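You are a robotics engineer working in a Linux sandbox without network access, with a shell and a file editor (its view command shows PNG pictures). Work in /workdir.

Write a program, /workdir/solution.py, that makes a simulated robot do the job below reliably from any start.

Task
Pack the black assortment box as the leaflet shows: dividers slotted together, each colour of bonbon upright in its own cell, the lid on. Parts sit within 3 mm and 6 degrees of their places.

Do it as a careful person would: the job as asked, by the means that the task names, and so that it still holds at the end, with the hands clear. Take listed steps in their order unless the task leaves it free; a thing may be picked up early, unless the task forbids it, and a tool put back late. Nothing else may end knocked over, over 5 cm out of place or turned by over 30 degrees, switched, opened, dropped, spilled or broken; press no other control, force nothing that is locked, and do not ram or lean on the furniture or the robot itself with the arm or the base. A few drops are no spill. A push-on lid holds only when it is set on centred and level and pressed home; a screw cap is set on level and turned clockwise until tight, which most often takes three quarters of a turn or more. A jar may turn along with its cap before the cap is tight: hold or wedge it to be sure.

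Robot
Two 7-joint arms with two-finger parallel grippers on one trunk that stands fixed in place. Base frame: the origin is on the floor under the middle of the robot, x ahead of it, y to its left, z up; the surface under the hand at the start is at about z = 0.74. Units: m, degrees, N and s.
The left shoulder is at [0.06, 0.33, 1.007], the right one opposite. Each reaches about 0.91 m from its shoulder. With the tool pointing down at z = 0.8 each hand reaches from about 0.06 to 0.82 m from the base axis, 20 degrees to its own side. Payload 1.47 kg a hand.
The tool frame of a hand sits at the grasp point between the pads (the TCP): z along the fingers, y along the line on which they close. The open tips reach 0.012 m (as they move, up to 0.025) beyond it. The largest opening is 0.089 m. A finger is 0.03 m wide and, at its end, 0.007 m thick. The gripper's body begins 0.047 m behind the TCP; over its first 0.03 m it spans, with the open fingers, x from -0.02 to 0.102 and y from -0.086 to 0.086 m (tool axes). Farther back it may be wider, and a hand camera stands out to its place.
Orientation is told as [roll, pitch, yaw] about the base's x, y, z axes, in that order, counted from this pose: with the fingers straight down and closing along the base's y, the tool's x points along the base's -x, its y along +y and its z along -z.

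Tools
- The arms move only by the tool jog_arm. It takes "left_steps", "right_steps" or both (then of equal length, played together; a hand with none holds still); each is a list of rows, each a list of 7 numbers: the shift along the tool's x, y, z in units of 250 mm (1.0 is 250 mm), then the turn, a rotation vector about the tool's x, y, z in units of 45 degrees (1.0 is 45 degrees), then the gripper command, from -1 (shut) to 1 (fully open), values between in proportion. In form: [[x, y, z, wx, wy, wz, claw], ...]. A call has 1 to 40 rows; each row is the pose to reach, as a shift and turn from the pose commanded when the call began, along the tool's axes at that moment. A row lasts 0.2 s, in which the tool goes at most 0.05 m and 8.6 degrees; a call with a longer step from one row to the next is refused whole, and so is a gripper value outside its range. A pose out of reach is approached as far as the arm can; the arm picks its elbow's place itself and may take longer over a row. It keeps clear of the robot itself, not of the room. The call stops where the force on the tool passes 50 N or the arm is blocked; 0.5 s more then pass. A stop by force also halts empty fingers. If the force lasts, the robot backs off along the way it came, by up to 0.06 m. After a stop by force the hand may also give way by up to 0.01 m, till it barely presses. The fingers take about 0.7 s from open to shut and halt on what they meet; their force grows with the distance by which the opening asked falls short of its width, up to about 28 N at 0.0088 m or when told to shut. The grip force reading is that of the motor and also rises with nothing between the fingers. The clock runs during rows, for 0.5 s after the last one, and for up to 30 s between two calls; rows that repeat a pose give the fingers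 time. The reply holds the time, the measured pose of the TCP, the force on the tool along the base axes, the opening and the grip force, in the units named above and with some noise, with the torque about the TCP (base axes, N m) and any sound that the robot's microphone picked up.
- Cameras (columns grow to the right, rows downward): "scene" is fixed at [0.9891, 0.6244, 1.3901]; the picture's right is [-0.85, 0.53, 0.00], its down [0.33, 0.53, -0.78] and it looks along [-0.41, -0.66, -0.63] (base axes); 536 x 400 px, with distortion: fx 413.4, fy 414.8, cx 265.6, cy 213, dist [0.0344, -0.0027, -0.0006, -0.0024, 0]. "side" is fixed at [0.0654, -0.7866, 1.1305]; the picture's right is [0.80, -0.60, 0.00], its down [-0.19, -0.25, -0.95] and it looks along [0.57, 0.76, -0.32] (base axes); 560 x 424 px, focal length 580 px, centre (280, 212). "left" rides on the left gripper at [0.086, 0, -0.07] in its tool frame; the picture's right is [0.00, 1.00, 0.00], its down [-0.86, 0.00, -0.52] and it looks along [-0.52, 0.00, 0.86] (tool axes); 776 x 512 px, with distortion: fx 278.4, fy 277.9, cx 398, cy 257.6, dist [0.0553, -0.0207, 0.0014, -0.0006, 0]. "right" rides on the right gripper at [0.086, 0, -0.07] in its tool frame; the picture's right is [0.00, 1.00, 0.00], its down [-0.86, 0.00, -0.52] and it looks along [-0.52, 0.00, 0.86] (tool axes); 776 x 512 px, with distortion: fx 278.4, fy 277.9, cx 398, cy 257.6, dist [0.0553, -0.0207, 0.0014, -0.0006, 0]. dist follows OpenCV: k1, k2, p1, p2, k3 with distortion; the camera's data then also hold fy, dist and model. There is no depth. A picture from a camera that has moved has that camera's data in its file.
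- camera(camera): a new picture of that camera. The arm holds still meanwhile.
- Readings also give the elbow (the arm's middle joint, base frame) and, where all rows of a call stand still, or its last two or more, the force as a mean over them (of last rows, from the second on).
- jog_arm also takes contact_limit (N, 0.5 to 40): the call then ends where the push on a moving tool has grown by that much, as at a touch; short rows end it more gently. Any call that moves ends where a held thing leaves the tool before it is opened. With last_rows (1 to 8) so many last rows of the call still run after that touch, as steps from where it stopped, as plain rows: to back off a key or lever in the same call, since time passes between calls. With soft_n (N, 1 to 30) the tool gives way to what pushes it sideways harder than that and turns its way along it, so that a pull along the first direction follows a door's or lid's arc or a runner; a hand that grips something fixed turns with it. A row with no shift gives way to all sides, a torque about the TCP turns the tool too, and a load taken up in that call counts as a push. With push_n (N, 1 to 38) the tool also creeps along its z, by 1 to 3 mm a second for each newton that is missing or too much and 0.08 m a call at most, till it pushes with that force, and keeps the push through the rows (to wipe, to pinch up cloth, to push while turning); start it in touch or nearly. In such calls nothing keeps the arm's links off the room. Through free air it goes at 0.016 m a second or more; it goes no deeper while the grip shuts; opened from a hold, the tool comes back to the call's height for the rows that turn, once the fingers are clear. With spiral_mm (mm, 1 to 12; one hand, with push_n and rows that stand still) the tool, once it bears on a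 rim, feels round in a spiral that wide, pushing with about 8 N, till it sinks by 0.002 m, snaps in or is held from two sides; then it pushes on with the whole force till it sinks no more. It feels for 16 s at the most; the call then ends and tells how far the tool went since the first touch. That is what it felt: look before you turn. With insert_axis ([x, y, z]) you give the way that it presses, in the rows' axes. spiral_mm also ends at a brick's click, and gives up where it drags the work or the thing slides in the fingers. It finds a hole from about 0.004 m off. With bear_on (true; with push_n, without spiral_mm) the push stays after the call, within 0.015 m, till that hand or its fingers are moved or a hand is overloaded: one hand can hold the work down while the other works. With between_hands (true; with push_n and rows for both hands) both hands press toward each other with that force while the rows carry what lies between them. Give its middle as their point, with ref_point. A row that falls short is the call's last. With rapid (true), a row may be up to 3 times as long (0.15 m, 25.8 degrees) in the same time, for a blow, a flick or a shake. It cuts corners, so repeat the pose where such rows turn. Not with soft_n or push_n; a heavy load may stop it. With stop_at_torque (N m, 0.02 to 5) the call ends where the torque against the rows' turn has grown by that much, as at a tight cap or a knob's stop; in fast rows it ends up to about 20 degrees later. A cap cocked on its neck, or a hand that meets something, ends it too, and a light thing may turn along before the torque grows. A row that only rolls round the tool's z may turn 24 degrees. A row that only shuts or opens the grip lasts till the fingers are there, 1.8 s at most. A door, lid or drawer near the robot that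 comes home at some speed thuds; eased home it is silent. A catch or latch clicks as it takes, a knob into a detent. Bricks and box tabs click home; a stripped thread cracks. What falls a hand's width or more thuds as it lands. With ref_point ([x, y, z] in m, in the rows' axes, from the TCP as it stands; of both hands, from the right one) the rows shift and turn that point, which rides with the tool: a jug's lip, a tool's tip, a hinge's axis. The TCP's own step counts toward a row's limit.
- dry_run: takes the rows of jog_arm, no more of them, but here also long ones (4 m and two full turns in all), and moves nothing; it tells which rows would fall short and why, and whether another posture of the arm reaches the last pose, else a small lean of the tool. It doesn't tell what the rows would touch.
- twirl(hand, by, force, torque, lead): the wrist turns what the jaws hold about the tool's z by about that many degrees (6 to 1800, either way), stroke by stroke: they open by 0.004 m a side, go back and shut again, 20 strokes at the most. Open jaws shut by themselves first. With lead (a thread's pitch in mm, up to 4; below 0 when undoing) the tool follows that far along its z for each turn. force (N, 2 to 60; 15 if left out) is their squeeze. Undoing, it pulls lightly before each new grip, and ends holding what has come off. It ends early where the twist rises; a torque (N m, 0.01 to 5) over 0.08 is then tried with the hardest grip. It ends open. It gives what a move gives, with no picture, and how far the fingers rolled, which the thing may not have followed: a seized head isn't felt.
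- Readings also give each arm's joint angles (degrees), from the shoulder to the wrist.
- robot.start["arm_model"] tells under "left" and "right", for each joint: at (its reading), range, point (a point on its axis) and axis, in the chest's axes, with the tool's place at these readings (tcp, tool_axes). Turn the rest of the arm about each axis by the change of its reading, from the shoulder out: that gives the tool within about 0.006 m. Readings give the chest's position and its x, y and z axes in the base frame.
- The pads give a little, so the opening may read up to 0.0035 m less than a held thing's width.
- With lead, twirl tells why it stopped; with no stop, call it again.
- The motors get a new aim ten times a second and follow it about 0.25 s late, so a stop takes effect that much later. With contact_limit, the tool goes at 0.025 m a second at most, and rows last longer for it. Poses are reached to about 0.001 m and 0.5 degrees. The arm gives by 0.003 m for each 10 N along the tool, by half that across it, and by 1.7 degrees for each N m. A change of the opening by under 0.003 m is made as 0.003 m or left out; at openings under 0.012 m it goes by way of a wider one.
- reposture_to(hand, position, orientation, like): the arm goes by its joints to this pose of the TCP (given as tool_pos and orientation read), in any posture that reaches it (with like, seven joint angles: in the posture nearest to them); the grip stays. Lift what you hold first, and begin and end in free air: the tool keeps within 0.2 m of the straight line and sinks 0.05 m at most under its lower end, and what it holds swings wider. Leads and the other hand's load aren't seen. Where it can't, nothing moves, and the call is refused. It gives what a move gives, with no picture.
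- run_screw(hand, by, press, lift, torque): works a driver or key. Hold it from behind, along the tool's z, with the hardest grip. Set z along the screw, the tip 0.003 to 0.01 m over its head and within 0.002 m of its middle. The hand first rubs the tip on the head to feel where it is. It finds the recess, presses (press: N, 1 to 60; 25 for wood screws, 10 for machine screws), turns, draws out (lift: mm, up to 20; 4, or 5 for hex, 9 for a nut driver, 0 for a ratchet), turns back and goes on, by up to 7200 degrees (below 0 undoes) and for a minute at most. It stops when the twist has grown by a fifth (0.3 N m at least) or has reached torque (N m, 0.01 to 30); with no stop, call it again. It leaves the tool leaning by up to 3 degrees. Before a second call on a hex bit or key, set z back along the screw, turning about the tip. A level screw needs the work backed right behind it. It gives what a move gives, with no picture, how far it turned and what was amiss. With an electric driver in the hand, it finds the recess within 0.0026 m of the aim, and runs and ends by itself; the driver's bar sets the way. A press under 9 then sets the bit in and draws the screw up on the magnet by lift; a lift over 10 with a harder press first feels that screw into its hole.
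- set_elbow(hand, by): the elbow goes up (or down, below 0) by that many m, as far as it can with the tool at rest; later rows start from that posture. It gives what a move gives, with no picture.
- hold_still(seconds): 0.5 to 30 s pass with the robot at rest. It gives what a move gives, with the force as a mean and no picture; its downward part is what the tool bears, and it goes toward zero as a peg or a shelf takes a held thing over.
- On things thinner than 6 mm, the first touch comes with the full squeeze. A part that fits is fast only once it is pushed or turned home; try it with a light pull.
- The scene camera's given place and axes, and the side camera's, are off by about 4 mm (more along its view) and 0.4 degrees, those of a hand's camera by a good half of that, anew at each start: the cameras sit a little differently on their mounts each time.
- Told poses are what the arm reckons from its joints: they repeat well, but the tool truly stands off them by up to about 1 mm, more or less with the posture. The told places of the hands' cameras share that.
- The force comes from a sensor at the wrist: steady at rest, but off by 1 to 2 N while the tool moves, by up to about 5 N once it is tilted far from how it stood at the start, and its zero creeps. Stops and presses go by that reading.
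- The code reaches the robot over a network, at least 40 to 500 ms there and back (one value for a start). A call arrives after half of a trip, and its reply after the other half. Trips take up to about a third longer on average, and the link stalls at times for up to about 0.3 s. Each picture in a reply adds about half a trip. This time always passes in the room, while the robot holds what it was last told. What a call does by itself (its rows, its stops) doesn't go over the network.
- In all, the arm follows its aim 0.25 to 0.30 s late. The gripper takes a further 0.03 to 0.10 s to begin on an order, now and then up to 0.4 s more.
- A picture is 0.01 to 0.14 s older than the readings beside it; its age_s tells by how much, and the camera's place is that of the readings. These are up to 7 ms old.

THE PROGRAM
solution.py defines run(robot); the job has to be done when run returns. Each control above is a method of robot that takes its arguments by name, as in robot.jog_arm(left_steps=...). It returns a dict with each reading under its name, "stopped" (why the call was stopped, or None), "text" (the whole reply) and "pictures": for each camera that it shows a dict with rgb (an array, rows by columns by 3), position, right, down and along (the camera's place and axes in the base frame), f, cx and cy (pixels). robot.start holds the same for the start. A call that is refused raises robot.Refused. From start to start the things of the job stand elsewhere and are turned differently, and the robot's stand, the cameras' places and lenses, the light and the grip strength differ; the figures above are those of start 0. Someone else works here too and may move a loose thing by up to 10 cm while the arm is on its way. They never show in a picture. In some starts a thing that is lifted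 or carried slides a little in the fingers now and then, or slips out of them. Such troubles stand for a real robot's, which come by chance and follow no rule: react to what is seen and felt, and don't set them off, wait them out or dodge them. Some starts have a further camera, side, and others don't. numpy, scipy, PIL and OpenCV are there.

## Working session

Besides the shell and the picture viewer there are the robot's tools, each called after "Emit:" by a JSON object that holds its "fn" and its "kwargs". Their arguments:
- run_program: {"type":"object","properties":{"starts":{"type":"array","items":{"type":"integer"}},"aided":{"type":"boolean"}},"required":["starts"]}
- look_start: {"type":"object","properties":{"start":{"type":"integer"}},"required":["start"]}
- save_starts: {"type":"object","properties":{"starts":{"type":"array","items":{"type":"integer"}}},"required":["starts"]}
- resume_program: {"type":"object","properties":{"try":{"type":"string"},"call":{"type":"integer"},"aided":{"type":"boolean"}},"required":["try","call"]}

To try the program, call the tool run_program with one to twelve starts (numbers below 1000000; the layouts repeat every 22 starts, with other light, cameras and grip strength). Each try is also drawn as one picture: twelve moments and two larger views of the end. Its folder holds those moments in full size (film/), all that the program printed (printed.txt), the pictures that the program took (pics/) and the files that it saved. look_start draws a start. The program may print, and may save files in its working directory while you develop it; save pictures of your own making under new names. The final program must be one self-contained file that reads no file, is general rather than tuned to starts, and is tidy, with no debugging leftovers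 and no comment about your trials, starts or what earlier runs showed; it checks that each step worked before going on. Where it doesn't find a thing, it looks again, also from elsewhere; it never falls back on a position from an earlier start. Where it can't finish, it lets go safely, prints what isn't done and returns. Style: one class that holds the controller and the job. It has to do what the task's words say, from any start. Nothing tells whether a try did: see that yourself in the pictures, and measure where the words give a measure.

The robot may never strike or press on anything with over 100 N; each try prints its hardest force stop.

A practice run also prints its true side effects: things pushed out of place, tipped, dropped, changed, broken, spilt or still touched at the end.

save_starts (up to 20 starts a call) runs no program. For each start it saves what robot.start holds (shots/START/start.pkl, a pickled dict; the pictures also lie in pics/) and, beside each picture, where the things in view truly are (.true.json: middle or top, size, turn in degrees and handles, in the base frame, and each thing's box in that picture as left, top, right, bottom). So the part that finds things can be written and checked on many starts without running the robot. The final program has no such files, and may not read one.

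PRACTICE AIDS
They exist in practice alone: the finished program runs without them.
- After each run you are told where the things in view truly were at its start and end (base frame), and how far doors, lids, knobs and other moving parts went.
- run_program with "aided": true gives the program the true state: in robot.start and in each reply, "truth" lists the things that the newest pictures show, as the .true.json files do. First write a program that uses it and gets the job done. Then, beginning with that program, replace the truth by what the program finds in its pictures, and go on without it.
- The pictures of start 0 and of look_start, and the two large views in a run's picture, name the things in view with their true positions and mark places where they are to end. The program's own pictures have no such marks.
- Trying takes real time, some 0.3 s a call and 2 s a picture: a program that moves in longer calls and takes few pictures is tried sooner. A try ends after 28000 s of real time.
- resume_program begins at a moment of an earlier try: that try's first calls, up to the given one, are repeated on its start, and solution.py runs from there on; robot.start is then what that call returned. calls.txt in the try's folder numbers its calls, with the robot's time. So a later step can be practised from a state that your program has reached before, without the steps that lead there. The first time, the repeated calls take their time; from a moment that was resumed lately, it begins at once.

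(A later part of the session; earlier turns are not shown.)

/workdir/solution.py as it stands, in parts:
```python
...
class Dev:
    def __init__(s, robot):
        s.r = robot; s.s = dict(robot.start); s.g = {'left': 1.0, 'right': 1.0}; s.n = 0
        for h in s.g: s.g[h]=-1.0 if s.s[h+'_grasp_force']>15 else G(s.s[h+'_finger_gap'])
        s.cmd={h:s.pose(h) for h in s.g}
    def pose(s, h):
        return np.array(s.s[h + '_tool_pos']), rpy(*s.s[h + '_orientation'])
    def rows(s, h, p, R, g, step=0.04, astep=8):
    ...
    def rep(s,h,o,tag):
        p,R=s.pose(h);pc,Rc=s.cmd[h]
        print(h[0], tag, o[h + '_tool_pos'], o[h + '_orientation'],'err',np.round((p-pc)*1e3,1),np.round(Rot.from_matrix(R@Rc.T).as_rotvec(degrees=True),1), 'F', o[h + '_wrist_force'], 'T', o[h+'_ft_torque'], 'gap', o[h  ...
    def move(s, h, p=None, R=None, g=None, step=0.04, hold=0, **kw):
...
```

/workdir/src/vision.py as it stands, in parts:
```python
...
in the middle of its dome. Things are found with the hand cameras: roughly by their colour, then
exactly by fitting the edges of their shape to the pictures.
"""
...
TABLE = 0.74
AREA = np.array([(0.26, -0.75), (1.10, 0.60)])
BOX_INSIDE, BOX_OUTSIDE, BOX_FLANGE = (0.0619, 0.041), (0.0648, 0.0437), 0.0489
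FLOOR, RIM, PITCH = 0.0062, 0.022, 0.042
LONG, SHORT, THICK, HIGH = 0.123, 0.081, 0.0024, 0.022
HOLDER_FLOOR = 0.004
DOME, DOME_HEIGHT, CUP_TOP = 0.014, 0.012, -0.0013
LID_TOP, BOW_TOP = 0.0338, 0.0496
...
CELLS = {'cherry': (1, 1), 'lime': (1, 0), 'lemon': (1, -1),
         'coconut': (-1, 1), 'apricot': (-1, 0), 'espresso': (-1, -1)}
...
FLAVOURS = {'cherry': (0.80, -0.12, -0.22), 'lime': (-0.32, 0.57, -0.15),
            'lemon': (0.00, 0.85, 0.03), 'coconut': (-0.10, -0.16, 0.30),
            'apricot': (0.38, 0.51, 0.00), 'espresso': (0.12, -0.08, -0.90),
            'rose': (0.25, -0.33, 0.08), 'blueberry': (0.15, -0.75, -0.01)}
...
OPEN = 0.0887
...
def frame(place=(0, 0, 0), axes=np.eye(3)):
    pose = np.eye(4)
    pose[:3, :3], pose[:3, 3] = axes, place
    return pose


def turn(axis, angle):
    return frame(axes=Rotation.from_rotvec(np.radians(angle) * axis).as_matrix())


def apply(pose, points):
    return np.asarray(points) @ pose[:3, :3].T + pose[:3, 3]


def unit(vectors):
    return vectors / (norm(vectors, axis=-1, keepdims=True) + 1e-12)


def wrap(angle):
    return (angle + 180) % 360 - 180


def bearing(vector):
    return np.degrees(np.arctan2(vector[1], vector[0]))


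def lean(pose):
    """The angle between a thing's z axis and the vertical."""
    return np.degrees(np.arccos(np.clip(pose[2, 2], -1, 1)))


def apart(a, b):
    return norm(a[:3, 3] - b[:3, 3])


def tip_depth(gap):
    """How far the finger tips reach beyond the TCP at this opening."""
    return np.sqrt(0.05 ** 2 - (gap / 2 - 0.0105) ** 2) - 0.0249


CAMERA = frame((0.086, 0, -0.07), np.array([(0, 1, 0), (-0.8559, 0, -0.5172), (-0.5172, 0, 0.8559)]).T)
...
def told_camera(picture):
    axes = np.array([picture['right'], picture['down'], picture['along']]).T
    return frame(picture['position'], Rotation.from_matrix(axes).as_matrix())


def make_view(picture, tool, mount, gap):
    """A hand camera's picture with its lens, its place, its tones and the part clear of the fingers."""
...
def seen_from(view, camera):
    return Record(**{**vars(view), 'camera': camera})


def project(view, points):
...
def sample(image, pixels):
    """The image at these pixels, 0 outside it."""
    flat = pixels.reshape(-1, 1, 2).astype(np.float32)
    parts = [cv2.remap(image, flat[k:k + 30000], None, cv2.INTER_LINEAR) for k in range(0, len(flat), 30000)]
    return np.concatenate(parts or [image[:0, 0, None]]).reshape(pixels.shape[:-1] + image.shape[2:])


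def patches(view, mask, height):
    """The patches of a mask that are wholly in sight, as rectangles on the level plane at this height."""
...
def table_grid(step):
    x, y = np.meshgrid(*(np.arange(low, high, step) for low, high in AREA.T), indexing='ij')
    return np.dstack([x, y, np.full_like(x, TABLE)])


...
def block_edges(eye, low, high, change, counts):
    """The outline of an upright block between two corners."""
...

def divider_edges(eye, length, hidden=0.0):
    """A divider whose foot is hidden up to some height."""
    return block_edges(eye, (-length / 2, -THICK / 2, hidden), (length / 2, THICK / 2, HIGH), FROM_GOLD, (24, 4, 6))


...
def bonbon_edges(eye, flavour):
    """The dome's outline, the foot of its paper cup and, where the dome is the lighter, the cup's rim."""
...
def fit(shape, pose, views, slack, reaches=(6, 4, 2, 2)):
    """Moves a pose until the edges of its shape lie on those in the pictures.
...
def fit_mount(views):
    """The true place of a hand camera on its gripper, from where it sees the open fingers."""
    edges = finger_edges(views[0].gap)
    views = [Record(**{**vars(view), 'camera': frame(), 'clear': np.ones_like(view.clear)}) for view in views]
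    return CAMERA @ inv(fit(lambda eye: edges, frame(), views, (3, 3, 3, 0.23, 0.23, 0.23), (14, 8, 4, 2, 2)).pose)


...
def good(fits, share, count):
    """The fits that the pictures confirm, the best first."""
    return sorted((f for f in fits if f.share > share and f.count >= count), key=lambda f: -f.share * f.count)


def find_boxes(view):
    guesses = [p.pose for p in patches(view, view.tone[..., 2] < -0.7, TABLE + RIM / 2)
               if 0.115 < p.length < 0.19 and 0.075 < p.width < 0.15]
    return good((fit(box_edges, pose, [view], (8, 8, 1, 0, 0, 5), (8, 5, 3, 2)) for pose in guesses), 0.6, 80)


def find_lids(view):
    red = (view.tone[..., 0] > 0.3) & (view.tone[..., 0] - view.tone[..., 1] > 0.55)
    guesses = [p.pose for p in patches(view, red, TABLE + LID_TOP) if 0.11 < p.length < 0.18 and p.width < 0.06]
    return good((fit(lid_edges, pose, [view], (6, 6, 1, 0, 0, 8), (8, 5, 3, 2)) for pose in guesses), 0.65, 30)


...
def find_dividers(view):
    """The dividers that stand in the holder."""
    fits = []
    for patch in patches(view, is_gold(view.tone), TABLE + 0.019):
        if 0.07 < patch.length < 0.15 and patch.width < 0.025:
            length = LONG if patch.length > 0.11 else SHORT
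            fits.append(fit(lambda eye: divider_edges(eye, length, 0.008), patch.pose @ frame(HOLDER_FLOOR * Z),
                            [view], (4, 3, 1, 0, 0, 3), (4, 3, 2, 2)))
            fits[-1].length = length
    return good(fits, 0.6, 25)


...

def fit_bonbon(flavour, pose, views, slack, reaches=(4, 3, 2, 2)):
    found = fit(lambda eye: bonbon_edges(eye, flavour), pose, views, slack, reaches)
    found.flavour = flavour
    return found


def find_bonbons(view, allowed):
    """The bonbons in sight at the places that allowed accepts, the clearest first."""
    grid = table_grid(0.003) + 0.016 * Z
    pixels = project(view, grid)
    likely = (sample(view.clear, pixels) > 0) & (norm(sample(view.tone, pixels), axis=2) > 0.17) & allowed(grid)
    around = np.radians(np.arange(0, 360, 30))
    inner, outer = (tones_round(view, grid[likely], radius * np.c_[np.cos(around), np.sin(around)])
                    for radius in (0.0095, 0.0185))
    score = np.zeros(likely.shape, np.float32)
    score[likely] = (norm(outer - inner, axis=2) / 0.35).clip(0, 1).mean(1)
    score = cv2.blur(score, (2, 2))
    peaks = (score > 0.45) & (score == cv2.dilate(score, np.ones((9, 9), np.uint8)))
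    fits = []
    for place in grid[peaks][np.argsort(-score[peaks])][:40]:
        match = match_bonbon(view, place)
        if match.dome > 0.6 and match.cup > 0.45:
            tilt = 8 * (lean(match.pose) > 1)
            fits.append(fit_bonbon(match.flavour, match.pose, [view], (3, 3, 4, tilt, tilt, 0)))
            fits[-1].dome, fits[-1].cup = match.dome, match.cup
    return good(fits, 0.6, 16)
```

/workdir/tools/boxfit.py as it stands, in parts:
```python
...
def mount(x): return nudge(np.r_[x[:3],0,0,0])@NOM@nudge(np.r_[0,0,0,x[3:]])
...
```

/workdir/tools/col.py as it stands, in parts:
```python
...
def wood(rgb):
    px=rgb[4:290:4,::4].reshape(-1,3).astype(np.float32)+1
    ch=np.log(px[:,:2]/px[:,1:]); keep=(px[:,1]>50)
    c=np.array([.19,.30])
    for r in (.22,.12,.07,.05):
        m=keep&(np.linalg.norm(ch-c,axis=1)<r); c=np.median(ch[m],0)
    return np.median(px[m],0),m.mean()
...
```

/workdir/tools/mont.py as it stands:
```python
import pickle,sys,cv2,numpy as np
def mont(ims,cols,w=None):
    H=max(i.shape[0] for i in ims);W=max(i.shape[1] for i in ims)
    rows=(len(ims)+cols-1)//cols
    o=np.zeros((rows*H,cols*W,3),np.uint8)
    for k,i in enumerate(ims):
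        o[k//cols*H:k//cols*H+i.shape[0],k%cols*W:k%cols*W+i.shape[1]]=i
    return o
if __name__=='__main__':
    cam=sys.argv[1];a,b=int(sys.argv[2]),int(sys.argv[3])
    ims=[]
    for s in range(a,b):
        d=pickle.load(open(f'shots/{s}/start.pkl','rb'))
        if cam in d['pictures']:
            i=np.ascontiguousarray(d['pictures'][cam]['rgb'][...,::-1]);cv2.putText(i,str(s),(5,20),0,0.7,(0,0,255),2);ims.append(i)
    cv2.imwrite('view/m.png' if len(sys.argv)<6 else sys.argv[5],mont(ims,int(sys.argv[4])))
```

```bash
cd /workdir && df -h . | tail -1; ls runs/007_start0/pics | head -8; du -sh runs/007_start0/pics; head -c 600 runs/007_start0/calls.txt; python - <<'EOF'
s=open('src/vision.py').read()
s=s.replace('''def find_boxes(view):
    guesses = [p.pose for p in patches(view, view.tone[..., 2] < -0.7, TABLE + RIM / 2)
               if 0.115 < p.length < 0.19 and 0.075 < p.width < 0.15]
    return good((fit(box_edges, pose, [view], (8, 8, 1, 0, 0, 5), (8, 5, 3, 2)) for pose in guesses), 0.6, 80)
''','''def fit_thing(name, pose, views, slack, reaches=(5, 3, 2, 2)):
    """Fits the shape that goes with a thing's name."""
    def shape(eye):
        if name in DIVIDERS:
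            return divider_edges(eye, DIVIDERS[name])
        return bonbon_edges(eye, name) if name in FLAVOURS else {'box': box_edges, 'lid': lid_edges}[name](eye)
    return Record(name=name, **vars(fit(shape, pose, views, slack, reaches)))


def find_boxes(view):
    guesses = [p.pose for p in patches(view, view.tone[..., 2] < -0.7, TABLE + RIM / 2)
               if 0.115 < p.length < 0.19 and 0.075 < p.width < 0.15]
    return good((fit_thing('box', pose, [view], (8, 8, 1, 0, 0, 5), (8, 5, 3, 2)) for pose in guesses), 0.6, 80)
''')
s=s.replace("return good((fit(lid_edges, pose, [view], (6, 6, 1, 0, 0, 8), (8, 5, 3, 2)) for pose in guesses), 0.65, 30)","return good((fit_thing('lid', pose, [view], (6, 6, 1, 0, 0, 8), (8, 5, 3, 2)) for pose in guesses), 0.65, 30)")
s=s.replace('''            length = LONG if patch.length > 0.11 else SHORT
            fits.append(fit(lambda eye: divider_edges(eye, length, 0.008), patch.pose @ frame(HOLDER_FLOOR * Z),
                            [view], (4, 3, 1, 0, 0, 3), (4, 3, 2, 2)))
            fits[-1].length = length
''','''            name = 'long divider' if patch.length > 0.11 else 'short divider'
            fits.append(fit_thing(name, patch.pose @ frame(HOLDER_FLOOR * Z), [view], (4, 3, 1, 0, 0, 3)))
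''')
s=s.replace('''def divider_edges(eye, length, hidden=0.0):
    """A divider whose foot is hidden up to some height."""
    return block_edges(eye, (-length / 2, -THICK / 2, hidden),''','''def divider_edges(eye, length):
    """The part of a divider that stands out of the holder."""
    return block_edges(eye, (-length / 2, -THICK / 2, 0.008),''')
s=s.replace("LONG, SHORT, THICK, HIGH = 0.123, 0.081, 0.0024, 0.022","DIVIDERS, THICK, HIGH = {'long divider': 0.123, 'short divider': 0.081}, 0.0024, 0.022")
a=s.index('def fit_bonbon');b=s.index('def find_bonbons')
s=s[:a]+s[b:]
s=s.replace('''            fits.append(fit_bonbon(match.flavour, match.pose, [view], (3, 3, 4, tilt, tilt, 0)))
            fits[-1].dome, fits[-1].cup = match.dome, match.cup
    return good(fits, 0.6, 16)
''','''            fits.append(fit_thing(match.flavour, match.pose, [view], (3, 3, 4, tilt, tilt, 0), (4, 3, 2, 2)))
    fits = good(fits, 0.6, 16)
    return [f for k, f in enumerate(fits) if all(apart(f.pose, other.pose) > 0.022 for other in fits[:k])]


def bare_table(views):
    """The cells of the table's map in which one of the views shows wood."""
    grid = table_grid(MAP_CELL)
    bare = np.zeros(grid.shape[:2], bool)
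    for view in views:
        pixels = project(view, grid)
        tone = sample(view.tone, pixels)
        bare |= (sample(view.clear, pixels) > 0) & (norm(tone[..., :2], axis=2) < 0.11) & (tone[..., 2] > -0.7)
    return bare


def distance_map(taken):
    return cv2.distanceTransform(np.uint8(~taken), cv2.DIST_L2, 5).clip(0, 1000) * MAP_CELL


def read_map(distances, points):
    cells = ((points[..., :2] - AREA[0]) / MAP_CELL).round().astype(int).clip(0, np.array(distances.shape) - 1)
    return distances[cells[..., 0], cells[..., 1]]


def within(pose, half, points):
    """Which points lie over a rectangle of these half sides about a pose."""
    return (abs(apply(inv(pose), points)[..., :2]) < half).all(-1)
''')
s=s.replace("AREA = np.array([(0.26, -0.75), (1.10, 0.60)])","AREA, MAP_CELL = np.array([(0.26, -0.75), (1.10, 0.60)]), 0.004")
open('src/vision.py','w').write(s)
EOF
cat > src/control.py <<'EOF'


# The robot

HANDS = {'left': 1, 'right': -1}
DOWN = turn(Y, 180)
ARM, WRIST_BACK, WRIST_SIDE = 0.6488, 0.247, 0.076
TRAVEL_HEIGHT = TABLE + 0.064
HOVER = 0.05


def pointing(place, yaw, tilt=0.0):
    """A tool pose: fingers down, turned by yaw, then tilted so that the camera's side rises."""
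    return frame(place) @ turn(Z, yaw) @ turn(Y, tilt) @ DOWN


def raised(pose, by):
    return frame(by * Z) @ pose


def finger_points(gap):
    """Points on the outside of the fingers, in the tool frame."""
    sections = [(0.008, 0, 0), (0.008, 0.007, 0), (0.015, 0, 0.008), (0.015, 0.007, 0.008),
                (0.016, 0.014, 0.02), (0.02, 0.028, 0.045)]
    return np.array([(s * x, t * (gap / 2 + y), tip_depth(gap) - z)
                     for x, y, z in sections for s in (-1, 0, 1) for t in (-1, 1)])


BODY_POINTS = np.array([(x, s * y, z) for s in (-1, 0, 1) for x, y, z in [
    (-0.02, 0.07, -0.05), (0.02, 0.07, -0.05), (0.06, 0.03, -0.047), (0.102, 0.03, -0.047), (0.11, 0.03, -0.1),
    (-0.04, 0.04, -0.09), (-0.065, 0.04, -0.13), (0.05, 0.05, -0.15), (-0.05, 0.05, -0.22), (0.05, 0.05, -0.22)]])


def posture(hand, tool):
    """The reach that is left at a tool pose, the wrist's twist there and the bearing of the arm."""
    arm = tool[:3, 3] - WRIST_BACK * tool[:3, 2] - (0.06, 0.33 * HANDS[hand], 1.007)
    x, y, z = arm @ tool[:3, :3]
    return Record(spare=ARM - np.hypot(z, np.hypot(x, y) - WRIST_SIDE), twist=bearing((x, y)), bearing=bearing(arm))


def shortfall(value, wanted):
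    """0 where a value is as large as wanted, 1 where it is zero, and steeply more below that."""
    return max(0.0, 1 - value / wanted) ** 2 + 100 * max(0.0, -value / wanted)


def grips_for(thing):
    """The ways to hold a thing: the tool's pose in the thing's frame, and the openings to use."""
    def way(place, yaw, tilt, wide, tight, width, cost=0.0):
        tips = pointing(place, yaw, tilt)
        lowest = apply(tips, finger_points(width) - tip_depth(width) * Z)[:, 2].min()
        pose = raised(tips, place[2] - lowest) @ frame(-tip_depth(width) * Z)
        return Record(pose=pose, wide=wide, tight=tight, width=width, cost=cost + (tilt / 25) ** 2)

    if thing.name == 'lid':
        return [way((0, 0, LID_TOP + 0.003), yaw, tilt, *((0.075, 0.0, 0.052, 0.5) if yaw % 180 else (0.042, 0.0, 0.018)))
                for yaw in range(0, 360, 90) for tilt in range(0, 45, 4)]
    if thing.name in DIVIDERS:
        offset = 0.0195 * (thing.name == 'short divider')
        return [way((side * offset, 0, HIGH - 0.011), 90 - 90 * side, tilt, 0.02, 0.0, THICK)
                for side in (-1, 1) for tilt in (-12, -6, 0, 6, 12, 18)]
    return [way((0, 0, -0.003), yaw, tilt, 0.044, 0.025, 2 * DOME)
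            for yaw in range(0, 360, 15) for tilt in (-16, -8, 0, 8, 16, 24)]


class Packer:
    """Drives the robot through the leaflet's steps."""

    def __init__(self, robot):
        self.robot = robot
        self.readings, self.tool = {}, {}
        self.read(robot.start)
        self.gap = dict.fromkeys(HANDS, OPEN)
        self.mount = dict.fromkeys(HANDS, CAMERA)
        self.told = {hand: inv(self.tool[hand]) @ told_camera(robot.start['pictures'][hand]) for hand in HANDS}
        self.box = self.to_tall = self.to_low = None
        self.sightings = []

    # Moving

    def read(self, reply):
        self.readings.update(reply)
        for hand in HANDS:
            axes = Rotation.from_euler('xyz', self.readings[hand + '_orientation'], degrees=True).as_matrix()
            self.tool[hand] = frame(self.readings[hand + '_tool_pos'], axes) @ DOWN

    def path(self, hand, goal, step=0.045):
        """Poses on the straight way to a goal, turning the way that the wrist allows."""
        start = self.tool[hand]
        now, then = posture(hand, start), posture(hand, goal)
        twist = HANDS[hand] * self.readings[hand + '_joint angles'][6]
        expected = then.twist - twist + wrap(then.bearing - now.bearing)
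        yaw = expected + wrap(bearing(goal[:, 1]) - bearing(start[:, 1]) - expected)
        rest = Rotation.from_matrix((inv(start) @ turn(Z, -yaw) @ goal)[:3, :3]).as_rotvec(degrees=True)
        count = int(max(apart(start, goal) / step, np.hypot(yaw, norm(rest)) / 7.5)) + 1
        return [frame(start[:3, 3] + share * (goal - start)[:3, 3],
                      (turn(Z, share * yaw) @ start @ turn(unit(rest), share * norm(rest)))[:3, :3])
                for share in np.arange(1, count + 1) / count]

    def jog(self, paths, **options):
        """Plays a list of poses for each hand named; False if the arm was stopped."""
        aim = dict(self.tool)
        count = max(map(len, paths.values()))
        for first in range(0, count, 22):
            steps = {}
            for hand, poses in paths.items():
                part = (poses + poses[-1:] * count)[first:min(first + 22, count)]
                steps[hand + '_steps'] = [
                    [*map(float, move[:3, 3] / 0.25),
                     *map(float, Rotation.from_matrix(move[:3, :3]).as_rotvec(degrees=True) / 45),
                     float(2 * self.gap[hand] / OPEN - 1)] for move in inv(aim[hand]) @ part]
                aim[hand] = part[-1]
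            self.read(self.robot.jog_arm(**steps, **options))
            if self.readings['stopped']:
                return False
        return True

    def move(self, hand, goal, step=0.045, **options):
        return self.jog({hand: self.path(hand, goal, step)}, **options)

    def settle(self, hand, goal, within_mm, **options):
        """Moves, and corrects what is left of the error."""
        for _ in range(4):
            if not self.move(hand, goal, **options):
                return False
            error = inv(goal) @ self.tool[hand]
            if norm(error[:3, 3]) < within_mm / 1000 and Rotation.from_matrix(error[:3, :3]).magnitude() < within_mm / 80:
                break
        return apart(goal, self.tool[hand]) < 0.004

    def set_gap(self, hand, gap):
        self.gap[hand] = gap
        self.jog({hand: [self.tool[hand]]})

    def travel(self, hand, goal, hanging=0.0):
        """Goes over everything on the table, and round the leaflet, to a pose."""
        def above(pose):
            lowest = apply(pose, np.r_[finger_points(self.gap[hand]), BODY_POINTS])[:, 2].min()
            return raised(pose, max(0.0, TRAVEL_HEIGHT + hanging - lowest))

        for other in HANDS:
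            if other != hand and apart(self.tool[other], self.home(other)) > 0.03:
                self.travel(other, self.home(other))
        if norm((goal - self.tool[hand])[:2, 3]) > 0.02 or goal[:3, 0] @ self.tool[hand][:3, 0] < 0.97:
            if apart(above(self.tool[hand]), self.tool[hand]) > 0.002:
                self.move(hand, above(self.tool[hand]))
            poses = [above(pose) for pose in self.path(hand, above(goal), 0.035)]
            bow = np.sin(np.pi * np.arange(1, len(poses) + 1) / len(poses))
            for back in np.arange(0, 0.16, 0.02):
                detour = [frame(-back * share * X) @ pose for share, pose in zip(bow, poses)]
                if min(self.room(pose) for pose in detour) >= min(0.015, self.room(poses[0]), self.room(poses[-1])):
                    break
            self.jog({hand: self.filled(self.tool[hand], detour)})
        return self.settle(hand, goal, 2.5)

    @staticmethod
    def filled(start, poses):
        """The poses with more put in where a step would be too long."""
        result = []
        for a, b in zip([start] + poses, poses):
            count = int(apart(a, b) / 0.047) + 1
            result += [frame((a + (b - a) * k / count)[:3, 3], b[:3, :3]) for k in range(1, count + 1)]
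        return result

    @staticmethod
    def home(hand):
        return pointing((0.36, 0.44 * HANDS[hand], 0.98), 180)

    # Looking

    def look(self, hand):
        picture = self.robot.camera(camera=hand)['pictures'][hand]
        self.tool[hand] = told_camera(picture) @ inv(self.told[hand])
        return make_view(picture, self.tool[hand], self.mount[hand], self.readings[hand + '_finger_gap'])

    def survey(self, stations):
        """Looks down with both hands from each station: forward, sideways, height, yaw and tilt."""
        views = {hand: [] for hand in HANDS}
        for x, y, z, yaw, tilt in stations:
            self.jog({hand: self.path(hand, pointing((x, side * y, z), 180 + side * yaw, tilt))
                      for hand, side in HANDS.items()})
            for hand in HANDS:
                views[hand].append(self.look(hand))
        return views

    def get_bearings(self):
        """Calibrates the hand cameras, finds the box and the parts, and maps what is in the way."""
        views = []
        first = {hand: make_view(self.robot.start['pictures'][hand], self.tool[hand], CAMERA, OPEN) for hand in HANDS}
        for hand, seen in self.survey([(0.50, 0.26, 0.98, 0, 0), (0.63, 0.33, 1.01, 0, 20)]).items():
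            self.mount[hand] = fit_mount([first[hand]] + seen)
            views += [seen_from(view, view.tool @ self.mount[hand]) for view in [first[hand]] + seen]
        boxes = good((box for view in views for box in find_boxes(view)), 0, 0)
        if not boxes:
            raise RuntimeError('the box was not found')
        pose = boxes[0].pose
        self.box = frame((*pose[:2, 3], TABLE)) @ turn(Z, -90 + (bearing(pose[:, 0]) + 90) % 180 - 0)
        self.box = frame((*pose[:2, 3], TABLE)) @ turn(Z, bearing(pose[:, 0]) % 180 - 180)

        grid, bare = table_grid(MAP_CELL), bare_table(views)
        big = ~bare & ~within(self.box, (0.11, 0.075), grid) & (grid[..., 0] > 0.55)
        big = cv2.morphologyEx(np.uint8(big), cv2.MORPH_CLOSE, np.ones((3, 3), np.uint8)) > 0
        self.to_tall = distance_map(big & (distance_map(distance_map(~big) > 0.075) < 0.105))
        for view in views:
            self.notice(view)
        for thing in self.sightings:
            if thing.name in FLAVOURS:
                bare |= norm(grid[..., :2] - thing.pose[:2, 3], axis=2) < 0.028
            elif thing.name == 'lid':
                bare &= ~within(thing.pose, (0.07, 0.049), grid)
        self.to_low = distance_map(~bare)

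    def notice(self, view):
        """Notes the loose things that a view shows, and returns them."""
        def allowed(points):
            return (read_map(self.to_tall, points) > 0) & ~within(self.box, BOX_OUTSIDE, points)

        things = [thing for thing in find_dividers(view) + find_lids(view) + find_bonbons(view, allowed)
                  if allowed(thing.pose[:3, 3])]
        for thing in things:
            same = [old for old in self.sightings if old.name == thing.name and apart(old.pose, thing.pose) < 0.022]
            thing.range = apart(view.camera, thing.pose)
            nearest = min([thing] + same, key=lambda seen: seen.range - 0.05 * (seen is thing))
            nearest.votes = thing.share ** 3 + sum(old.votes for old in same)
            self.forget(*same)
            self.sightings.append(nearest)
        return things

    def forget(self, *things):
        self.sightings = [seen for seen in self.sightings if all(seen is not thing for thing in things)]

    def locate(self, name):
        """The surest sighting of a thing; without one, looks again from one place after another."""
        for station in [None, (0.50, 0.26, 0.98, 0, 0), (0.63, 0.33, 1.01, 0, 20), (0.40, 0.2, 0.96, -90, 0)]:
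            if station:
                for hand in HANDS:
                    self.travel(hand, self.home(hand))
                for views in self.survey([station]).values():
                    self.notice(views[0])
            sightings = [seen for seen in self.sightings if seen.name == name]
            if sightings:
                return max(sightings, key=lambda seen: seen.votes)
        raise RuntimeError(f'the {name} was not found')

    def refit_box(self, view):
        """The box as this hand sees it from where it stands."""
        box = fit_thing('box', self.box, [view], (2.5, 2.5, 0.8, 0, 0, 0.8), (7, 4, 2, 2))
        if box.share > 0.5 and box.count > 50:
            self.box = frame((*box.pose[:2, 3], TABLE), box.pose[:3, :3])
            return box.pose
        return self.box

    # Planning

    def room(self, tool):
        """How far the hand is from the leaflet, which leans back, and from other big things."""
        points = apply(tool, BODY_POINTS)
        return read_map(self.to_tall, points - 0.3 * (points[:, 2:] - TABLE) * X).min() - MAP_CELL

    def strain(self, hand, tool):
        """The cost of a tool pose for an arm: reach, twist and room."""
        low, high = posture(hand, tool), posture(hand, tool @ frame(-HOVER * Z))
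        return (3 * shortfall(min(low.spare, high.spare) - 0.003, 0.025) + 2 * shortfall(165 - abs(low.twist), 70)
                + 4 * shortfall(self.room(tool) - 0.002, 0.04) - 1.5 * min(low.spare, 0.15)
                + shortfall(apply(tool, BODY_POINTS)[:, 2].min() - TABLE - 0.03, 0.025))

    def crowding(self, thing, tool, gap):
        """The cost of the fingers coming near other things while they take this one."""
        fingers = apply(tool, finger_points(gap))
        others = [seen.pose[:3, 3] for seen in self.sightings
                  if seen.name in FLAVOURS and apart(seen.pose, thing.pose) > 0.022]
        nearest = min((norm(fingers - other, axis=1).min() - DOME for other in others), default=1.0)
        cost = 5 * shortfall(nearest - 0.001, 0.015) + 2 * shortfall(fingers[:, 2].min() - TABLE - 0.002, 0.004)
        if thing.name in FLAVOURS:
            near = np.maximum(read_map(self.to_low, fingers), fingers[:, 2] - TABLE - 0.035)
            cost += 4 * (1 - near / 0.014).clip(0).mean() + (np.degrees(tool[2, 1]) / 5) ** 2
        return cost

    def plan(self, thing, places):
        """The cheapest hand and grip that take a thing from where it is to one of the places."""
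        plans = []
        for grip in grips_for(thing):
            tool = thing.pose @ grip.pose
            cost = grip.cost + self.crowding(thing, tool, grip.wide)
            plans += [Record(hand=hand, grip=grip, cost=cost + self.strain(hand, tool)) for hand in HANDS]
        best = None
        for plan in sorted(plans, key=lambda plan: plan.cost):
            if best and plan.cost > best.cost + 0.3:
                break
            cost, plan.place = min(((self.strain(plan.hand, self.box @ place @ plan.grip.pose), place)
                                    for place in places), key=lambda pair: pair[0])
            plan.cost += cost
            best = plan if not best or plan.cost < best.cost else best
        return best

    # Taking

    def take(self, name, places):
        """Finds a thing, looks at it closely and grips it. Returns the plan and its pose in the hand."""
        for _ in range(8):
            thing = self.locate(name)
            plan = self.plan(thing, places)
            hand, grip = plan.hand, plan.grip
            self.gap[hand] = grip.wide
            self.travel(hand, thing.pose @ grip.pose @ frame(-HOVER * Z))
            view = self.look(hand)
            seen = self.confirm(thing, view)
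            if not seen or self.crowding(seen, seen.pose @ grip.pose, grip.wide) > plan.cost + 3:
                continue
            if not self.settle(hand, seen.pose @ grip.pose @ frame(-0.03 * Z), 2.5):
                continue
            if self.move(hand, seen.pose @ grip.pose, contact_limit=5):
                seen = self.refine(seen, [view, self.look(hand)])
                if seen.share > 0.6 and self.close_on(hand, seen, grip):
                    self.forget(*(old for old in self.sightings if apart(old.pose, seen.pose) < 0.022))
                    plan.name, plan.held = name, self.squared(inv(self.tool[hand]) @ seen.pose, grip)
                    self.move(hand, raised(self.tool[hand], 0.025), 0.008)
                    return plan
            self.set_gap(hand, grip.wide)
            self.move(hand, self.tool[hand] @ frame(-HOVER * Z), 0.02)
        raise RuntimeError(f'the {name} could not be gripped')

    def confirm(self, thing, view):
        """The thing as a close view shows it, if it is still where and how it was thought to be."""
        seen = self.refine(thing, [view], (8, 5, 3, 2))
        found = [other for other in self.notice(view) if other.name == thing.name]
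        near = [other for other in found if apart(other.pose, thing.pose) < 0.015]
        if thing.name in FLAVOURS:
            if near and near[0].pose[:3, 2] @ thing.pose[:3, 2] > 0.96:
                return self.refine(Record(name=thing.name, pose=frame(near[0].pose[:3, 3], thing.pose[:3, :3])), [view])
        elif seen.share > 0.75 and apart(seen.pose, thing.pose) < 0.012:
            return seen
        if not near:
            self.forget(thing)
        return None

    @staticmethod
    def refine(thing, views, reaches=(4, 3, 2, 2)):
        tilt = 6 * (lean(thing.pose) > 1)
        slack = (3, 3, 3, tilt, tilt, 0) if thing.name in FLAVOURS else (3, 3, 0.8, 0, 0, 3)
        return fit_thing(thing.name, thing.pose, views, slack, reaches)

    def close_on(self, hand, thing, grip):
        """Centres the fingers on a thing and closes them; True if they then hold its width."""
        goal = thing.pose @ grip.pose
        if apart(goal, self.tool[hand]) > 0.0009 and not self.settle(hand, goal, 0.9, contact_limit=5):
            return False
        self.set_gap(hand, grip.tight)
        return self.holding(hand, grip)

    def holding(self, hand, grip):
        gap = self.readings[hand + '_finger_gap']
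        return max(grip.tight + 0.0008, grip.width - 0.004) < gap < grip.width + 0.003

    @staticmethod
    def squared(held, grip):
        """A pose in the hand once the fingers have centred the thing and squared it up."""
        meant = inv(grip.pose)
        change = Rotation.from_matrix(held[:3, :3] @ meant[:3, :3].T).as_rotvec(degrees=True)
        return frame(held[:3, 3] * (1, 0, 1), (turn(Y, change[1]) @ meant)[:3, :3])

    def in_hand(self, load, view, slack):
        """Fits the held thing in the frame of the hand."""
        return fit_thing(load.name, load.held, [seen_from(view, self.mount[load.hand])], slack)

    def let_go(self, hand, gap):
        self.set_gap(hand, gap)
        self.move(hand, self.tool[hand] @ frame(-0.045 * Z), 0.015)

    # The leaflet's steps

    def put_divider(self, name, offset):
        spot = frame((offset, 0, FLOOR)) @ turn(Z, 90 * (name == 'short divider'))
        load = self.take(name, [spot, spot @ turn(Z, 180)])
        hand = load.hand

        def at(box, height):
            return raised(box @ load.place, height) @ inv(load.held)

        self.travel(hand, at(self.box, 0.03), 0.012)
        view = self.look(hand)
        box = self.refit_box(view)
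        self.in_hand(load, view, (2, 0.3, 0.5, 0, 0, 0.3))
        shift = 0.0
        for _ in range(6):
            aim = box @ load.place @ frame(shift * X) @ inv(load.place)
            self.move(hand, at(aim, 0.024), 0.003)
            self.move(hand, at(aim, 0.019), 0.002)
            self.move(hand, at(aim, 0.012), 0.0015, contact_limit=3)
            if not self.readings['stopped']:
                break
            self.read(self.robot.hold_still(seconds=0.5))
            self.look(hand)
            torque = np.array(self.readings[hand + '_ft_torque']) @ (box @ load.place)[:3, 1]
            shift += 0.0007 * np.sign(torque)
            self.move(hand, at(aim, 0.03))
        self.move(hand, raised(self.tool[hand], -0.014), 0.0015, contact_limit=4)
        self.look(hand)
        self.let_go(hand, 0.014)
        view = self.look(hand)
        box = self.refit_box(view)
        return fit_thing(name, box @ load.place, [view], (2, 2, 2, 0, 2, 2))

    def put_bonbon(self, name):
        row, column = CELLS[name]
        seat = frame((-column * PITCH, row * PITCH / 2, FLOOR + DOME_HEIGHT))
        load = self.take(name, [seat @ turn(Z, yaw) @ frame(0.0145 * Z) for yaw in range(0, 360, 30)])
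        hand = load.hand

        def over(box, clearance):
            tool = box @ load.place @ inv(load.held)
            lowest = apply(tool, finger_points(load.grip.width))[:, 2].min()
            return raised(tool, box[2, 3] + FLOOR + HIGH + clearance - lowest)

        self.travel(hand, over(self.box, 0.022), 0.012)
        view = self.look(hand)
        box = self.refit_box(view)
        self.in_hand(load, view, (1, 0.5, 3, 0, 0, 0))
        self.move(hand, over(box, 0.009), 0.005)
        self.move(hand, over(box, 0.0018), 0.003, contact_limit=4)
        view = self.look(hand)
        box = self.refit_box(view)
        self.in_hand(load, view, (1, 0.5, 3, 0, 0, 0))
        if apart(over(box, 0.0018), self.tool[hand]) > 0.0008:
            self.settle(hand, over(box, 0.0018), 0.7, contact_limit=4)
        self.let_go(hand, 0.034)
        view = self.look(hand)
        box = self.refit_box(view)
        return fit_thing(name, box @ seat, [view], (3, 3, 0.5, 0, 0, 0))

    def put_lid(self):
        seat = frame(0.006 * Z)
        load = self.take('lid', [seat, seat @ turn(Z, 180)])
        hand = load.hand

        def at(box, height):
            return raised(box @ load.place, height) @ inv(load.held)

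        self.travel(hand, at(self.box, 0.04), 0.04)
        view = self.look(hand)
        box = self.refit_box(view)
        self.in_hand(load, view, (2, 1, 2, 0, 2, 1))
        self.move(hand, at(box, 0.022), 0.005)
        self.move(hand, at(box, -0.003), 0.002, contact_limit=12)
        self.look(hand)
        self.let_go(hand, load.grip.wide)
        view = self.look(hand)
        box = self.refit_box(view)
        return fit_thing('lid', box @ load.place, [view], (2, 2, 2, 0, 2, 2))

    def pack(self):
        self.get_bearings()
        self.put_divider('long divider', 0.0)
        for offset in (-PITCH / 2, PITCH / 2):
            self.put_divider('short divider', offset)
        for name in CELLS:
            self.put_bonbon(name)
        self.put_lid()
        for hand in HANDS:
            self.travel(hand, self.home(hand))


def run(robot):
    Packer(robot).pack()
EOF
cat > tools/devwrap.py <<'EOF'


# ---- development logging ----
import pickle as _pk, traceback as _tb, inspect as _ins
_log = open('log.txt', 'w'); _S = Record(n=0, truth={}, views=[], packer=None)
def L(*a): print(*a, file=_log, flush=True)
def _r(v, k=1, n=1): return '[' + ' '.join(f'{x * k:.{n}f}' for x in np.ravel(v)) + ']'
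def _rv(T): return Rotation.from_matrix(T[:3, :3]).as_rotvec(degrees=True)
def _who(): return '/'.join(f.name for f in _tb.extract_stack()[:-2] if f.name not in ('<module>', 'run', 'pack', 'w', 'jog', '_run', '_jog', '_look', '<genexpr>', '_plan', '_travel', '_fit') and 'solution' in f.filename)
def _truth(name, p):
    c = [t for t in _S.cur if name.split()[0] in t['name']]
    if not c: return ''
    t = min(c, key=lambda t: norm(np.array(t['centre']) - p))
    return f"TRUE {_r(t['centre'], 1e3, 0)} foot {t['foot_top_z'][0] * 1e3:.0f} yaw {t['yaw']:.0f} tilt {t['tilt']}"
_S.cur = []
class _Robot:
    def __init__(s, r): s.r = r; s.start = r.start; s.Refused = r.Refused
    def __getattr__(s, k):
        def w(**kw):
            _S.n += 1; o = getattr(s.r, k)(**kw); _S.last = o
            if k == 'camera': _S.cur = o.get('truth') or []
            return o
        return w
_jog0, _look0, _plan0, _fit0, _run0 = Packer.jog, Packer.look, Packer.plan, fit_thing, run
def _jog(s, paths, **o):
    r = _jog0(s, paths, **o); R = s.readings
    for h, p in paths.items():
        e = s.tool[h][:3, 3] - p[-1][:3, 3]
        note = [l[:90] for l in R['text'].split('\n') if not l.startswith(('left', 'right', 't:', 'chest'))]
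        L(f"{_S.n} t{R['t']:.0f} {_who()} {h[0]} {_r(s.tool[h][:3, 3], 1e3)} e{_r(e, 1e3)}{_r(_rv(s.tool[h] @ inv(p[-1])))} F{_r(R[h + '_wrist_force'])} T{_r(R[h + '_ft_torque'], 1, 2)} g{R[h + '_finger_gap'] * 1e3:.1f}/{R[h + '_grasp_force']} q7 {R[h + '_joint angles'][6]:.0f}", *note)
    return r
def _look(s, h):
    v = _look0(s, h); p = _S.last['pictures'][h]
    _S.views.append(dict(n=_S.n, hand=h, who=_who(), pic={k: x for k, x in p.items() if k != 'rgb'}, tool=v.tool, mount=s.mount[h], gap=v.gap, truth=_S.cur, box=s.box))
    _S.packer = s; L(f'{_S.n} LOOK {_who()} {h[0]}'); return v
def _plan(s, thing, *a, **k):
    p = _plan0(s, thing, *a, **k); t = thing.pose @ p.grip.pose
    L(f'   PLAN {thing.name} {_r(thing.pose[:3, 3], 1e3, 0)} lean {lean(thing.pose):.0f} {p.hand} yaw {bearing(t[:, 1]) - 90:.0f} tilt {180 - lean(t):.0f} cost {p.cost:.2f} room {s.room(t):.3f} twist {posture(p.hand, t).twist:.0f} spare {posture(p.hand, t).spare:.3f}')
    return p
def _fit(name, pose, views, *a, **k):
    f = _fit0(name, pose, views, *a, **k); w = _who()
    if 'find_' not in w:
        d = inv(pose) @ f.pose; P = f.pose if f.pose[2, 3] > .5 else views[-1].tool @ f.pose
        L(f'   FIT {w.split("/")[-1]} {name} {_r(P[:3, 3], 1e3)} yaw {bearing(P[:, 0]):.1f} lean {lean(P):.1f} d{_r(f.pose[:3, 3] - pose[:3, 3], 1e3)}{_r(_rv(d))} {f.share:.2f}/{f.count}', _truth(name, P[:3, 3]))
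    return f
Packer.jog, Packer.look, Packer.plan, fit_thing = _jog, _look, _plan, _fit
def run(robot):
    try: _run0(_Robot(robot))
    except Exception: L(_tb.format_exc()); print(_tb.format_exc()[-400:])
    s = _S.packer
    _pk.dump(dict(views=_S.views, mount=s.mount, to_tall=s.to_tall, to_low=s.to_low, sightings=s.sightings), open('views.pkl', 'wb'))
EOF
cat > build.sh <<'EOF'
#!/bin/sh
# ./build.sh dev|final
cd /workdir
cat src/vision.py src/control.py > /tmp/sol.py
[ "$1" = dev ] && cat tools/devwrap.py >> /tmp/sol.py
[ -n "$2" ] && cat "$2" >> /tmp/sol.py
python -m py_compile /tmp/sol.py && cp /tmp/sol.py solution.py && wc -l solution.py
EOF
chmod +x build.sh; ./build.sh dev; python - <<'EOF'
import sys; sys.path.insert(0,'/workdir/src')
exec(open('/workdir/src/vision.py').read()+open('/workdir/src/control.py').read())
for yaw in (0,30,90,150,180,270): print(yaw,posture('left',pointing((.5,.33,.8),yaw)))
print(pointing((0,0,0),0,20).round(2)); print(pointing((0,0,0),180,20).round(2))
EOF
```

```text
/dev/vda        252G  1.9G   80G   3% /
059_left.json
059_left.png
064_left.json
064_left.png
085_left.json
085_left.png
090_left.json
090_left.png
14M	runs/007_start0/pics
1 1.3 s jog_arm
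2 4.5 s jog_arm
3 5.7 s jog_arm
4 6.0 s camera
5 7.5 s jog_arm
6 7.7 s camera
7 9.9 s jog_arm
8 10.9 s jog_arm
9 11.1 s camera
10 13.6 s jog_arm
11 15.4 s jog_arm
12 15.7 s camera
13 17.0 s jog_arm
14 18.2 s jog_arm
15 19.4 s jog_arm
16 20.6 s jog_arm
17 20.8 s camera
18 22.4 s jog_arm
19 23.7 s jog_arm
20 25.1 s jog_arm
21 26.5 s jog_arm
22 27.9 s jog_arm
23 29.3 s jog_arm
24 30.7 s jog_arm
25 32.1 s jog_arm
26 33.4 s jog_arm
27 34.8 s jog_arm
28 36.2 s jog_arm
29 37.6 s jog_arm
30 37.9 s camera
31 38.3 s camera
32 40.0 s jog_arm
33 40.3 s camera
34 41.6 s jog_arm
35 43.4 s jo977 solution.py
0 namespace(spare=np.float64(0.2826087931148538), twist=np.float64(180.0), bearing=np.float64(0.0))
30 namespace(spare=np.float64(0.28260879311485376), twist=np.float64(-150.0), bearing=np.float64(0.0))
90 namespace(spare=np.float64(0.28260879311485376), twist=np.float64(-90.00000000000001), bearing=np.float64(-7.228533366962539e-15))
150 namespace(spare=np.float64(0.28260879311485376), twist=np.float64(-29.999999999999996), bearing=np.float64(0.0))
180 namespace(spare=np.float64(0.28260879311485376), twist=np.float64(-7.016709298534876e-15), bearing=np.float64(0.0))
270 namespace(spare=np.float64(0.28260879311485376), twist=np.float64(89.99999999999999), bearing=np.float64(7.228533366962539e-15))
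[[-0.94  0.   -0.34  0.  ]
 [ 0.    1.    0.    0.  ]
 [ 0.34  0.   -0.94  0.  ]
 [ 0.    0.    0.    1.  ]]
[[ 0.94 -0.    0.34  0.  ]
 [-0.   -1.   -0.    0.  ]
 [ 0.34  0.   -0.94  0.  ]
 [ 0.    0.    0.    1.  ]]
```

```bash
cd /workdir && sed -i '/turn(Z, -90 + (bearing/d' src/control.py && ./build.sh dev
```

```text
976 solution.py
```

Emit:
{"fn": "run_program", "kwargs": {"starts": [0], "aided": true}}

```text
start 0: the program ran to its end; ended at 10 s after 7 calls; force stops 0; side effects: none; picture: runs/009_start0/film.png
truly, at the start (base frame, m): long divider middle [0.636, 0.201, 0.755], turned -92.0 degrees; short divider middle [0.556, 0.203, 0.755], turned -92.0 degrees; short divider middle [0.596, 0.202, 0.755], turned -92.0 degrees; lemon bonbon middle [0.432, 0.042, 0.753], turned 23.0 degrees; espresso bonbon middle [0.606, -0.443, 0.753], turned -84.0 degrees; cherry bonbon middle [0.786, -0.134, 0.753], turned -52.0 degrees; apricot bonbon middle [0.546, -0.053, 0.753], turned -141.0 degrees; coconut bonbon middle [0.462, -0.385, 0.753], turned -57.0 degrees; lime bonbon middle [0.523, -0.296, 0.761], turned -30.0 degrees; clear gift lid middle [0.745, 0.262, 0.766], turned -100.0 degrees; rose bonbon middle [0.538, -0.226, 0.761], turned -85.0 degrees; marble slab middle [0.572, -0.251, 0.744], turned -85.0 degrees; blueberry bonbon middle [0.605, -0.275, 0.761], turned -85.0 degrees; divider holder middle [0.596, 0.202, 0.746], turned -92.0 degrees; assortment box middle [0.653, -0.04, 0.751], turned -90.0 degrees
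truly, at the end (base frame, m): long divider middle [0.636, 0.201, 0.755], turned -92.0 degrees; short divider middle [0.556, 0.203, 0.755], turned -92.0 degrees; short divider middle [0.596, 0.202, 0.755], turned -92.0 degrees; lemon bonbon middle [0.432, 0.042, 0.753], turned 23.0 degrees; espresso bonbon middle [0.606, -0.443, 0.753], turned -84.0 degrees; cherry bonbon middle [0.786, -0.134, 0.753], turned -52.0 degrees; apricot bonbon middle [0.546, -0.053, 0.753], turned -141.0 degrees; coconut bonbon middle [0.462, -0.385, 0.753], turned -57.0 degrees; lime bonbon middle [0.523, -0.296, 0.761], turned -30.0 degrees; clear gift lid middle [0.745, 0.262, 0.766], turned -100.0 degrees; blueberry bonbon middle [0.605, -0.275, 0.761], turned -85.0 degrees; marble slab middle [0.572, -0.251, 0.744], turned -85.0 degrees; rose bonbon middle [0.538, -0.226, 0.761], turned -85.0 degrees; divider holder middle [0.596, 0.202, 0.746], turned -92.0 degrees; assortment box middle [0.653, -0.04, 0.751], turned -90.0 degrees
ANDS[hand], 0.98), 180)
  File "solution.py", line 477, in pointing
    return frame(place) @ turn(Z, yaw) @ turn(Y, tilt) @ DOWN
                          ~~~~^^^^^^^^
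  File "solution.py", line 52, in turn
    return frame(axes=Rotation.from_rotvec(np.radians(angle) * axis).as_matrix())
  File "solution.py", line 46, in frame
    pose = np.eye(4)
RecursionError: maximum recursion depth exceeded
```

```bash
cd /workdir && python - <<'EOF'
s=open('src/control.py').read()
s=s.replace('''        for other in HANDS:
            if other != hand and apart(self.tool[other], self.home(other)) > 0.03:
                self.travel(other, self.home(other))
''','')
s=s.replace('''    @staticmethod
    def home(hand):
        return pointing((0.36, 0.44 * HANDS[hand], 0.98), 180)
''','''    def park(self, but=None):
        for hand, side in HANDS.items():
            home = pointing((0.38, 0.46 * side, 0.98), 180)
            if hand != but and apart(self.tool[hand], home) > 0.03:
                self.travel(hand, home)
''')
s=s.replace('''                for hand in HANDS:
                    self.travel(hand, self.home(hand))
''','''                self.park()
''')
s=s.replace('''        for hand in HANDS:
            self.travel(hand, self.home(hand))
''','''        self.park()
''')
s=s.replace('''            self.gap[hand] = grip.wide
''','''            self.park(but=hand)
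            self.gap[hand] = grip.wide
''')
open('src/control.py','w').write(s)
EOF
./build.sh dev; cat > tools/rv.py <<'EOF'
import sys,pickle,glob,os
sys.path.insert(0,'/workdir/tools')
exec(open('/workdir/src/vision.py').read()+open('/workdir/src/control.py').read())
from mont import mont
np.set_printoptions(precision=4,suppress=True,linewidth=200)
def rundir(k): return glob.glob(f'/workdir/runs/{int(k):03d}_*')[0]
def loadrun(k):
    d=rundir(k);D=pickle.load(open(d+'/views.pkl','rb'));D['dir']=d;return D
def getview(D,m):
    if isinstance(m,int): m=[v for v in D['views'] if v['n']==m][0]
    p=dict(m['pic']);p['rgb']=cv2.imread(f"{D['dir']}/pics/{m['n']:03d}_{m['hand']}.png")[...,::-1]
    v=make_view(p,m['tool'],D['mount'][m['hand']],m['gap']);v.meta=m;v.rgb=p['rgb'];v.mount=D['mount'][m['hand']];return v
def overlay(v,P,crop=None,sc=2,im=None,col=(0,255,0)):
    if im is None: im=cv2.resize(np.ascontiguousarray(v.rgb[...,::-1]),None,fx=sc,fy=sc,interpolation=cv2.INTER_CUBIC)
    for u,w in project(v,P): cv2.circle(im,(int(round((u+.5)*sc-.5)),int(round((w+.5)*sc-.5))),1,col,-1)
    return im if crop is None else im[crop[1]*sc:crop[3]*sc,crop[0]*sc:crop[2]*sc]
def mapimg(D):
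    im=np.zeros(D['to_tall'].shape+(3,),np.uint8)+200;im[D['to_low']==0]=(120,120,120);im[D['to_tall']==0]=(0,0,160)
    for s in D['sightings']:
        c=((s.pose[:2,3]-AREA[0])/MAP_CELL).round().astype(int);cv2.circle(im,(int(c[1]),int(c[0])),3,(0,160,0) if s.name in FLAVOURS else (200,0,0),-1)
    return np.ascontiguousarray(im[::-1,::-1])
EOF
python - <<'EOF'
import sys; sys.path.insert(0,'/workdir/tools')
from rv import *
D=loadrun(9);ims=[]
for m in D['views']:
    v=getview(D,m);i=v.rgb[...,::-1].copy();i[cv2.morphologyEx(v.clear,cv2.MORPH_GRADIENT,np.ones((2,2),np.uint8))>0]=(0,255,0);ims.append(cv2.resize(i,(582,384)))
ims.append(cv2.resize(mapimg(D),(582,384)))
cv2.imwrite('view/a.png',mont(ims,3))
for s in D['sightings']:print(s.name,s.pose[:3,3],round(s.votes,1),round(lean(s.pose)))
EOF
head -12 runs/009_start0/log.txt
```

```text
974 solution.py
2 t7 get_bearings/survey l [499.9 260.0 979.8] e[-0.1 0.0 -0.2][-0.1 -0.3 0.2] F[0.1 0.1 0.2] T[-0.02 0.00 0.00] g88.7/0.0 q7 11
2 t7 get_bearings/survey r [500.0 -260.3 980.5] e[0.0 -0.3 0.5][0.0 0.0 -0.0] F[-0.1 0.1 0.4] T[-0.01 -0.02 0.00] g88.7/0.0 q7 12
3 LOOK get_bearings/survey l
4 LOOK get_bearings/survey r
5 t9 get_bearings/survey l [629.9 330.7 1009.3] e[-0.1 0.7 -0.7][-0.3 0.3 -0.1] F[-0.4 0.0 -0.1] T[0.01 -0.03 -0.01] g88.7/0.2 q7 -3
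5 t9 get_bearings/survey r [630.3 -329.6 1011.2] e[0.3 0.4 1.2][0.0 -0.1 0.2] F[-0.2 0.5 0.5] T[-0.05 0.00 -0.03] g88.7/0.0 q7 -4
6 LOOK get_bearings/survey l
7 LOOK get_bearings/survey r
   PLAN long divider [636 200 743] lean 0 left yaw 88 tilt 6 cost -0.21 room 0.361 twist -82 spare 0.138
Traceback (most recent call last):
  File "solution.py", line 973, in run
    try: _run0(_Robot(robot))[ WARN:0@0.301] global loadsave.cpp:275 findDecoder imread_('/workdir/runs/009_start0/pics/003_left.png'): can't open/read file: check file path/integrity
Traceback (most recent call last):
  File "<stdin>", line 5, in <module>
  File "/workdir/tools/rv.py", line 11, in getview
    p=dict(m['pic']);p['rgb']=cv2.imread(f"{D['dir']}/pics/{m['n']:03d}_{m['hand']}.png")[...,::-1]
                              ~~~~~~~~~~~~~~~~~~~~~~~~~~~~~~~~~~~~~~~~~~~~~~~~~~~~~~~~~~~^^^^^^^^^^
TypeError: 'NoneType' object is not subscriptable
```

View /workdir/view/a.png

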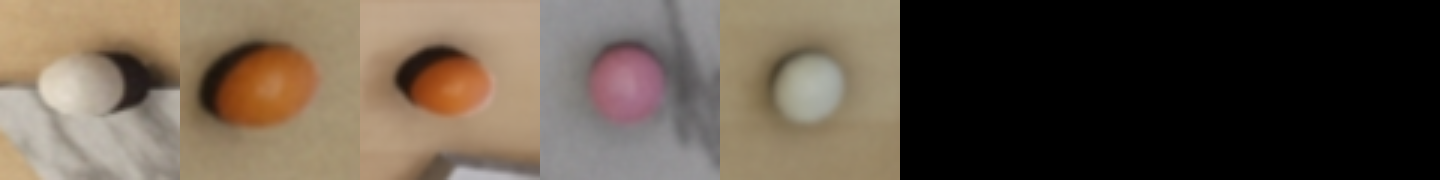

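```bash
cd /workdir && ls runs/009_start0/pics; cat runs/009_start0/calls.txt; ls runs/007_start0/pics | head -3; grep -n camera runs/007_start0/calls.txt | head -3
```

```text
000_left.json
000_left.png
000_right.json
000_right.png
000_scene.json
000_scene.png
000_side.json
000_side.png
004_left.json
004_left.png
005_right.json
005_right.png
007_left.json
007_left.png
008_right.json
008_right.png
1 5.2 s jog_arm
2 6.6 s jog_arm
3 6.9 s camera
4 7.3 s camera
5 9.4 s jog_arm
6 9.6 s camera
7 10.1 s camera
059_left.json
059_left.png
064_left.json
4:4 6.0 s camera
6:6 7.7 s camera
9:9 11.1 s camera
```

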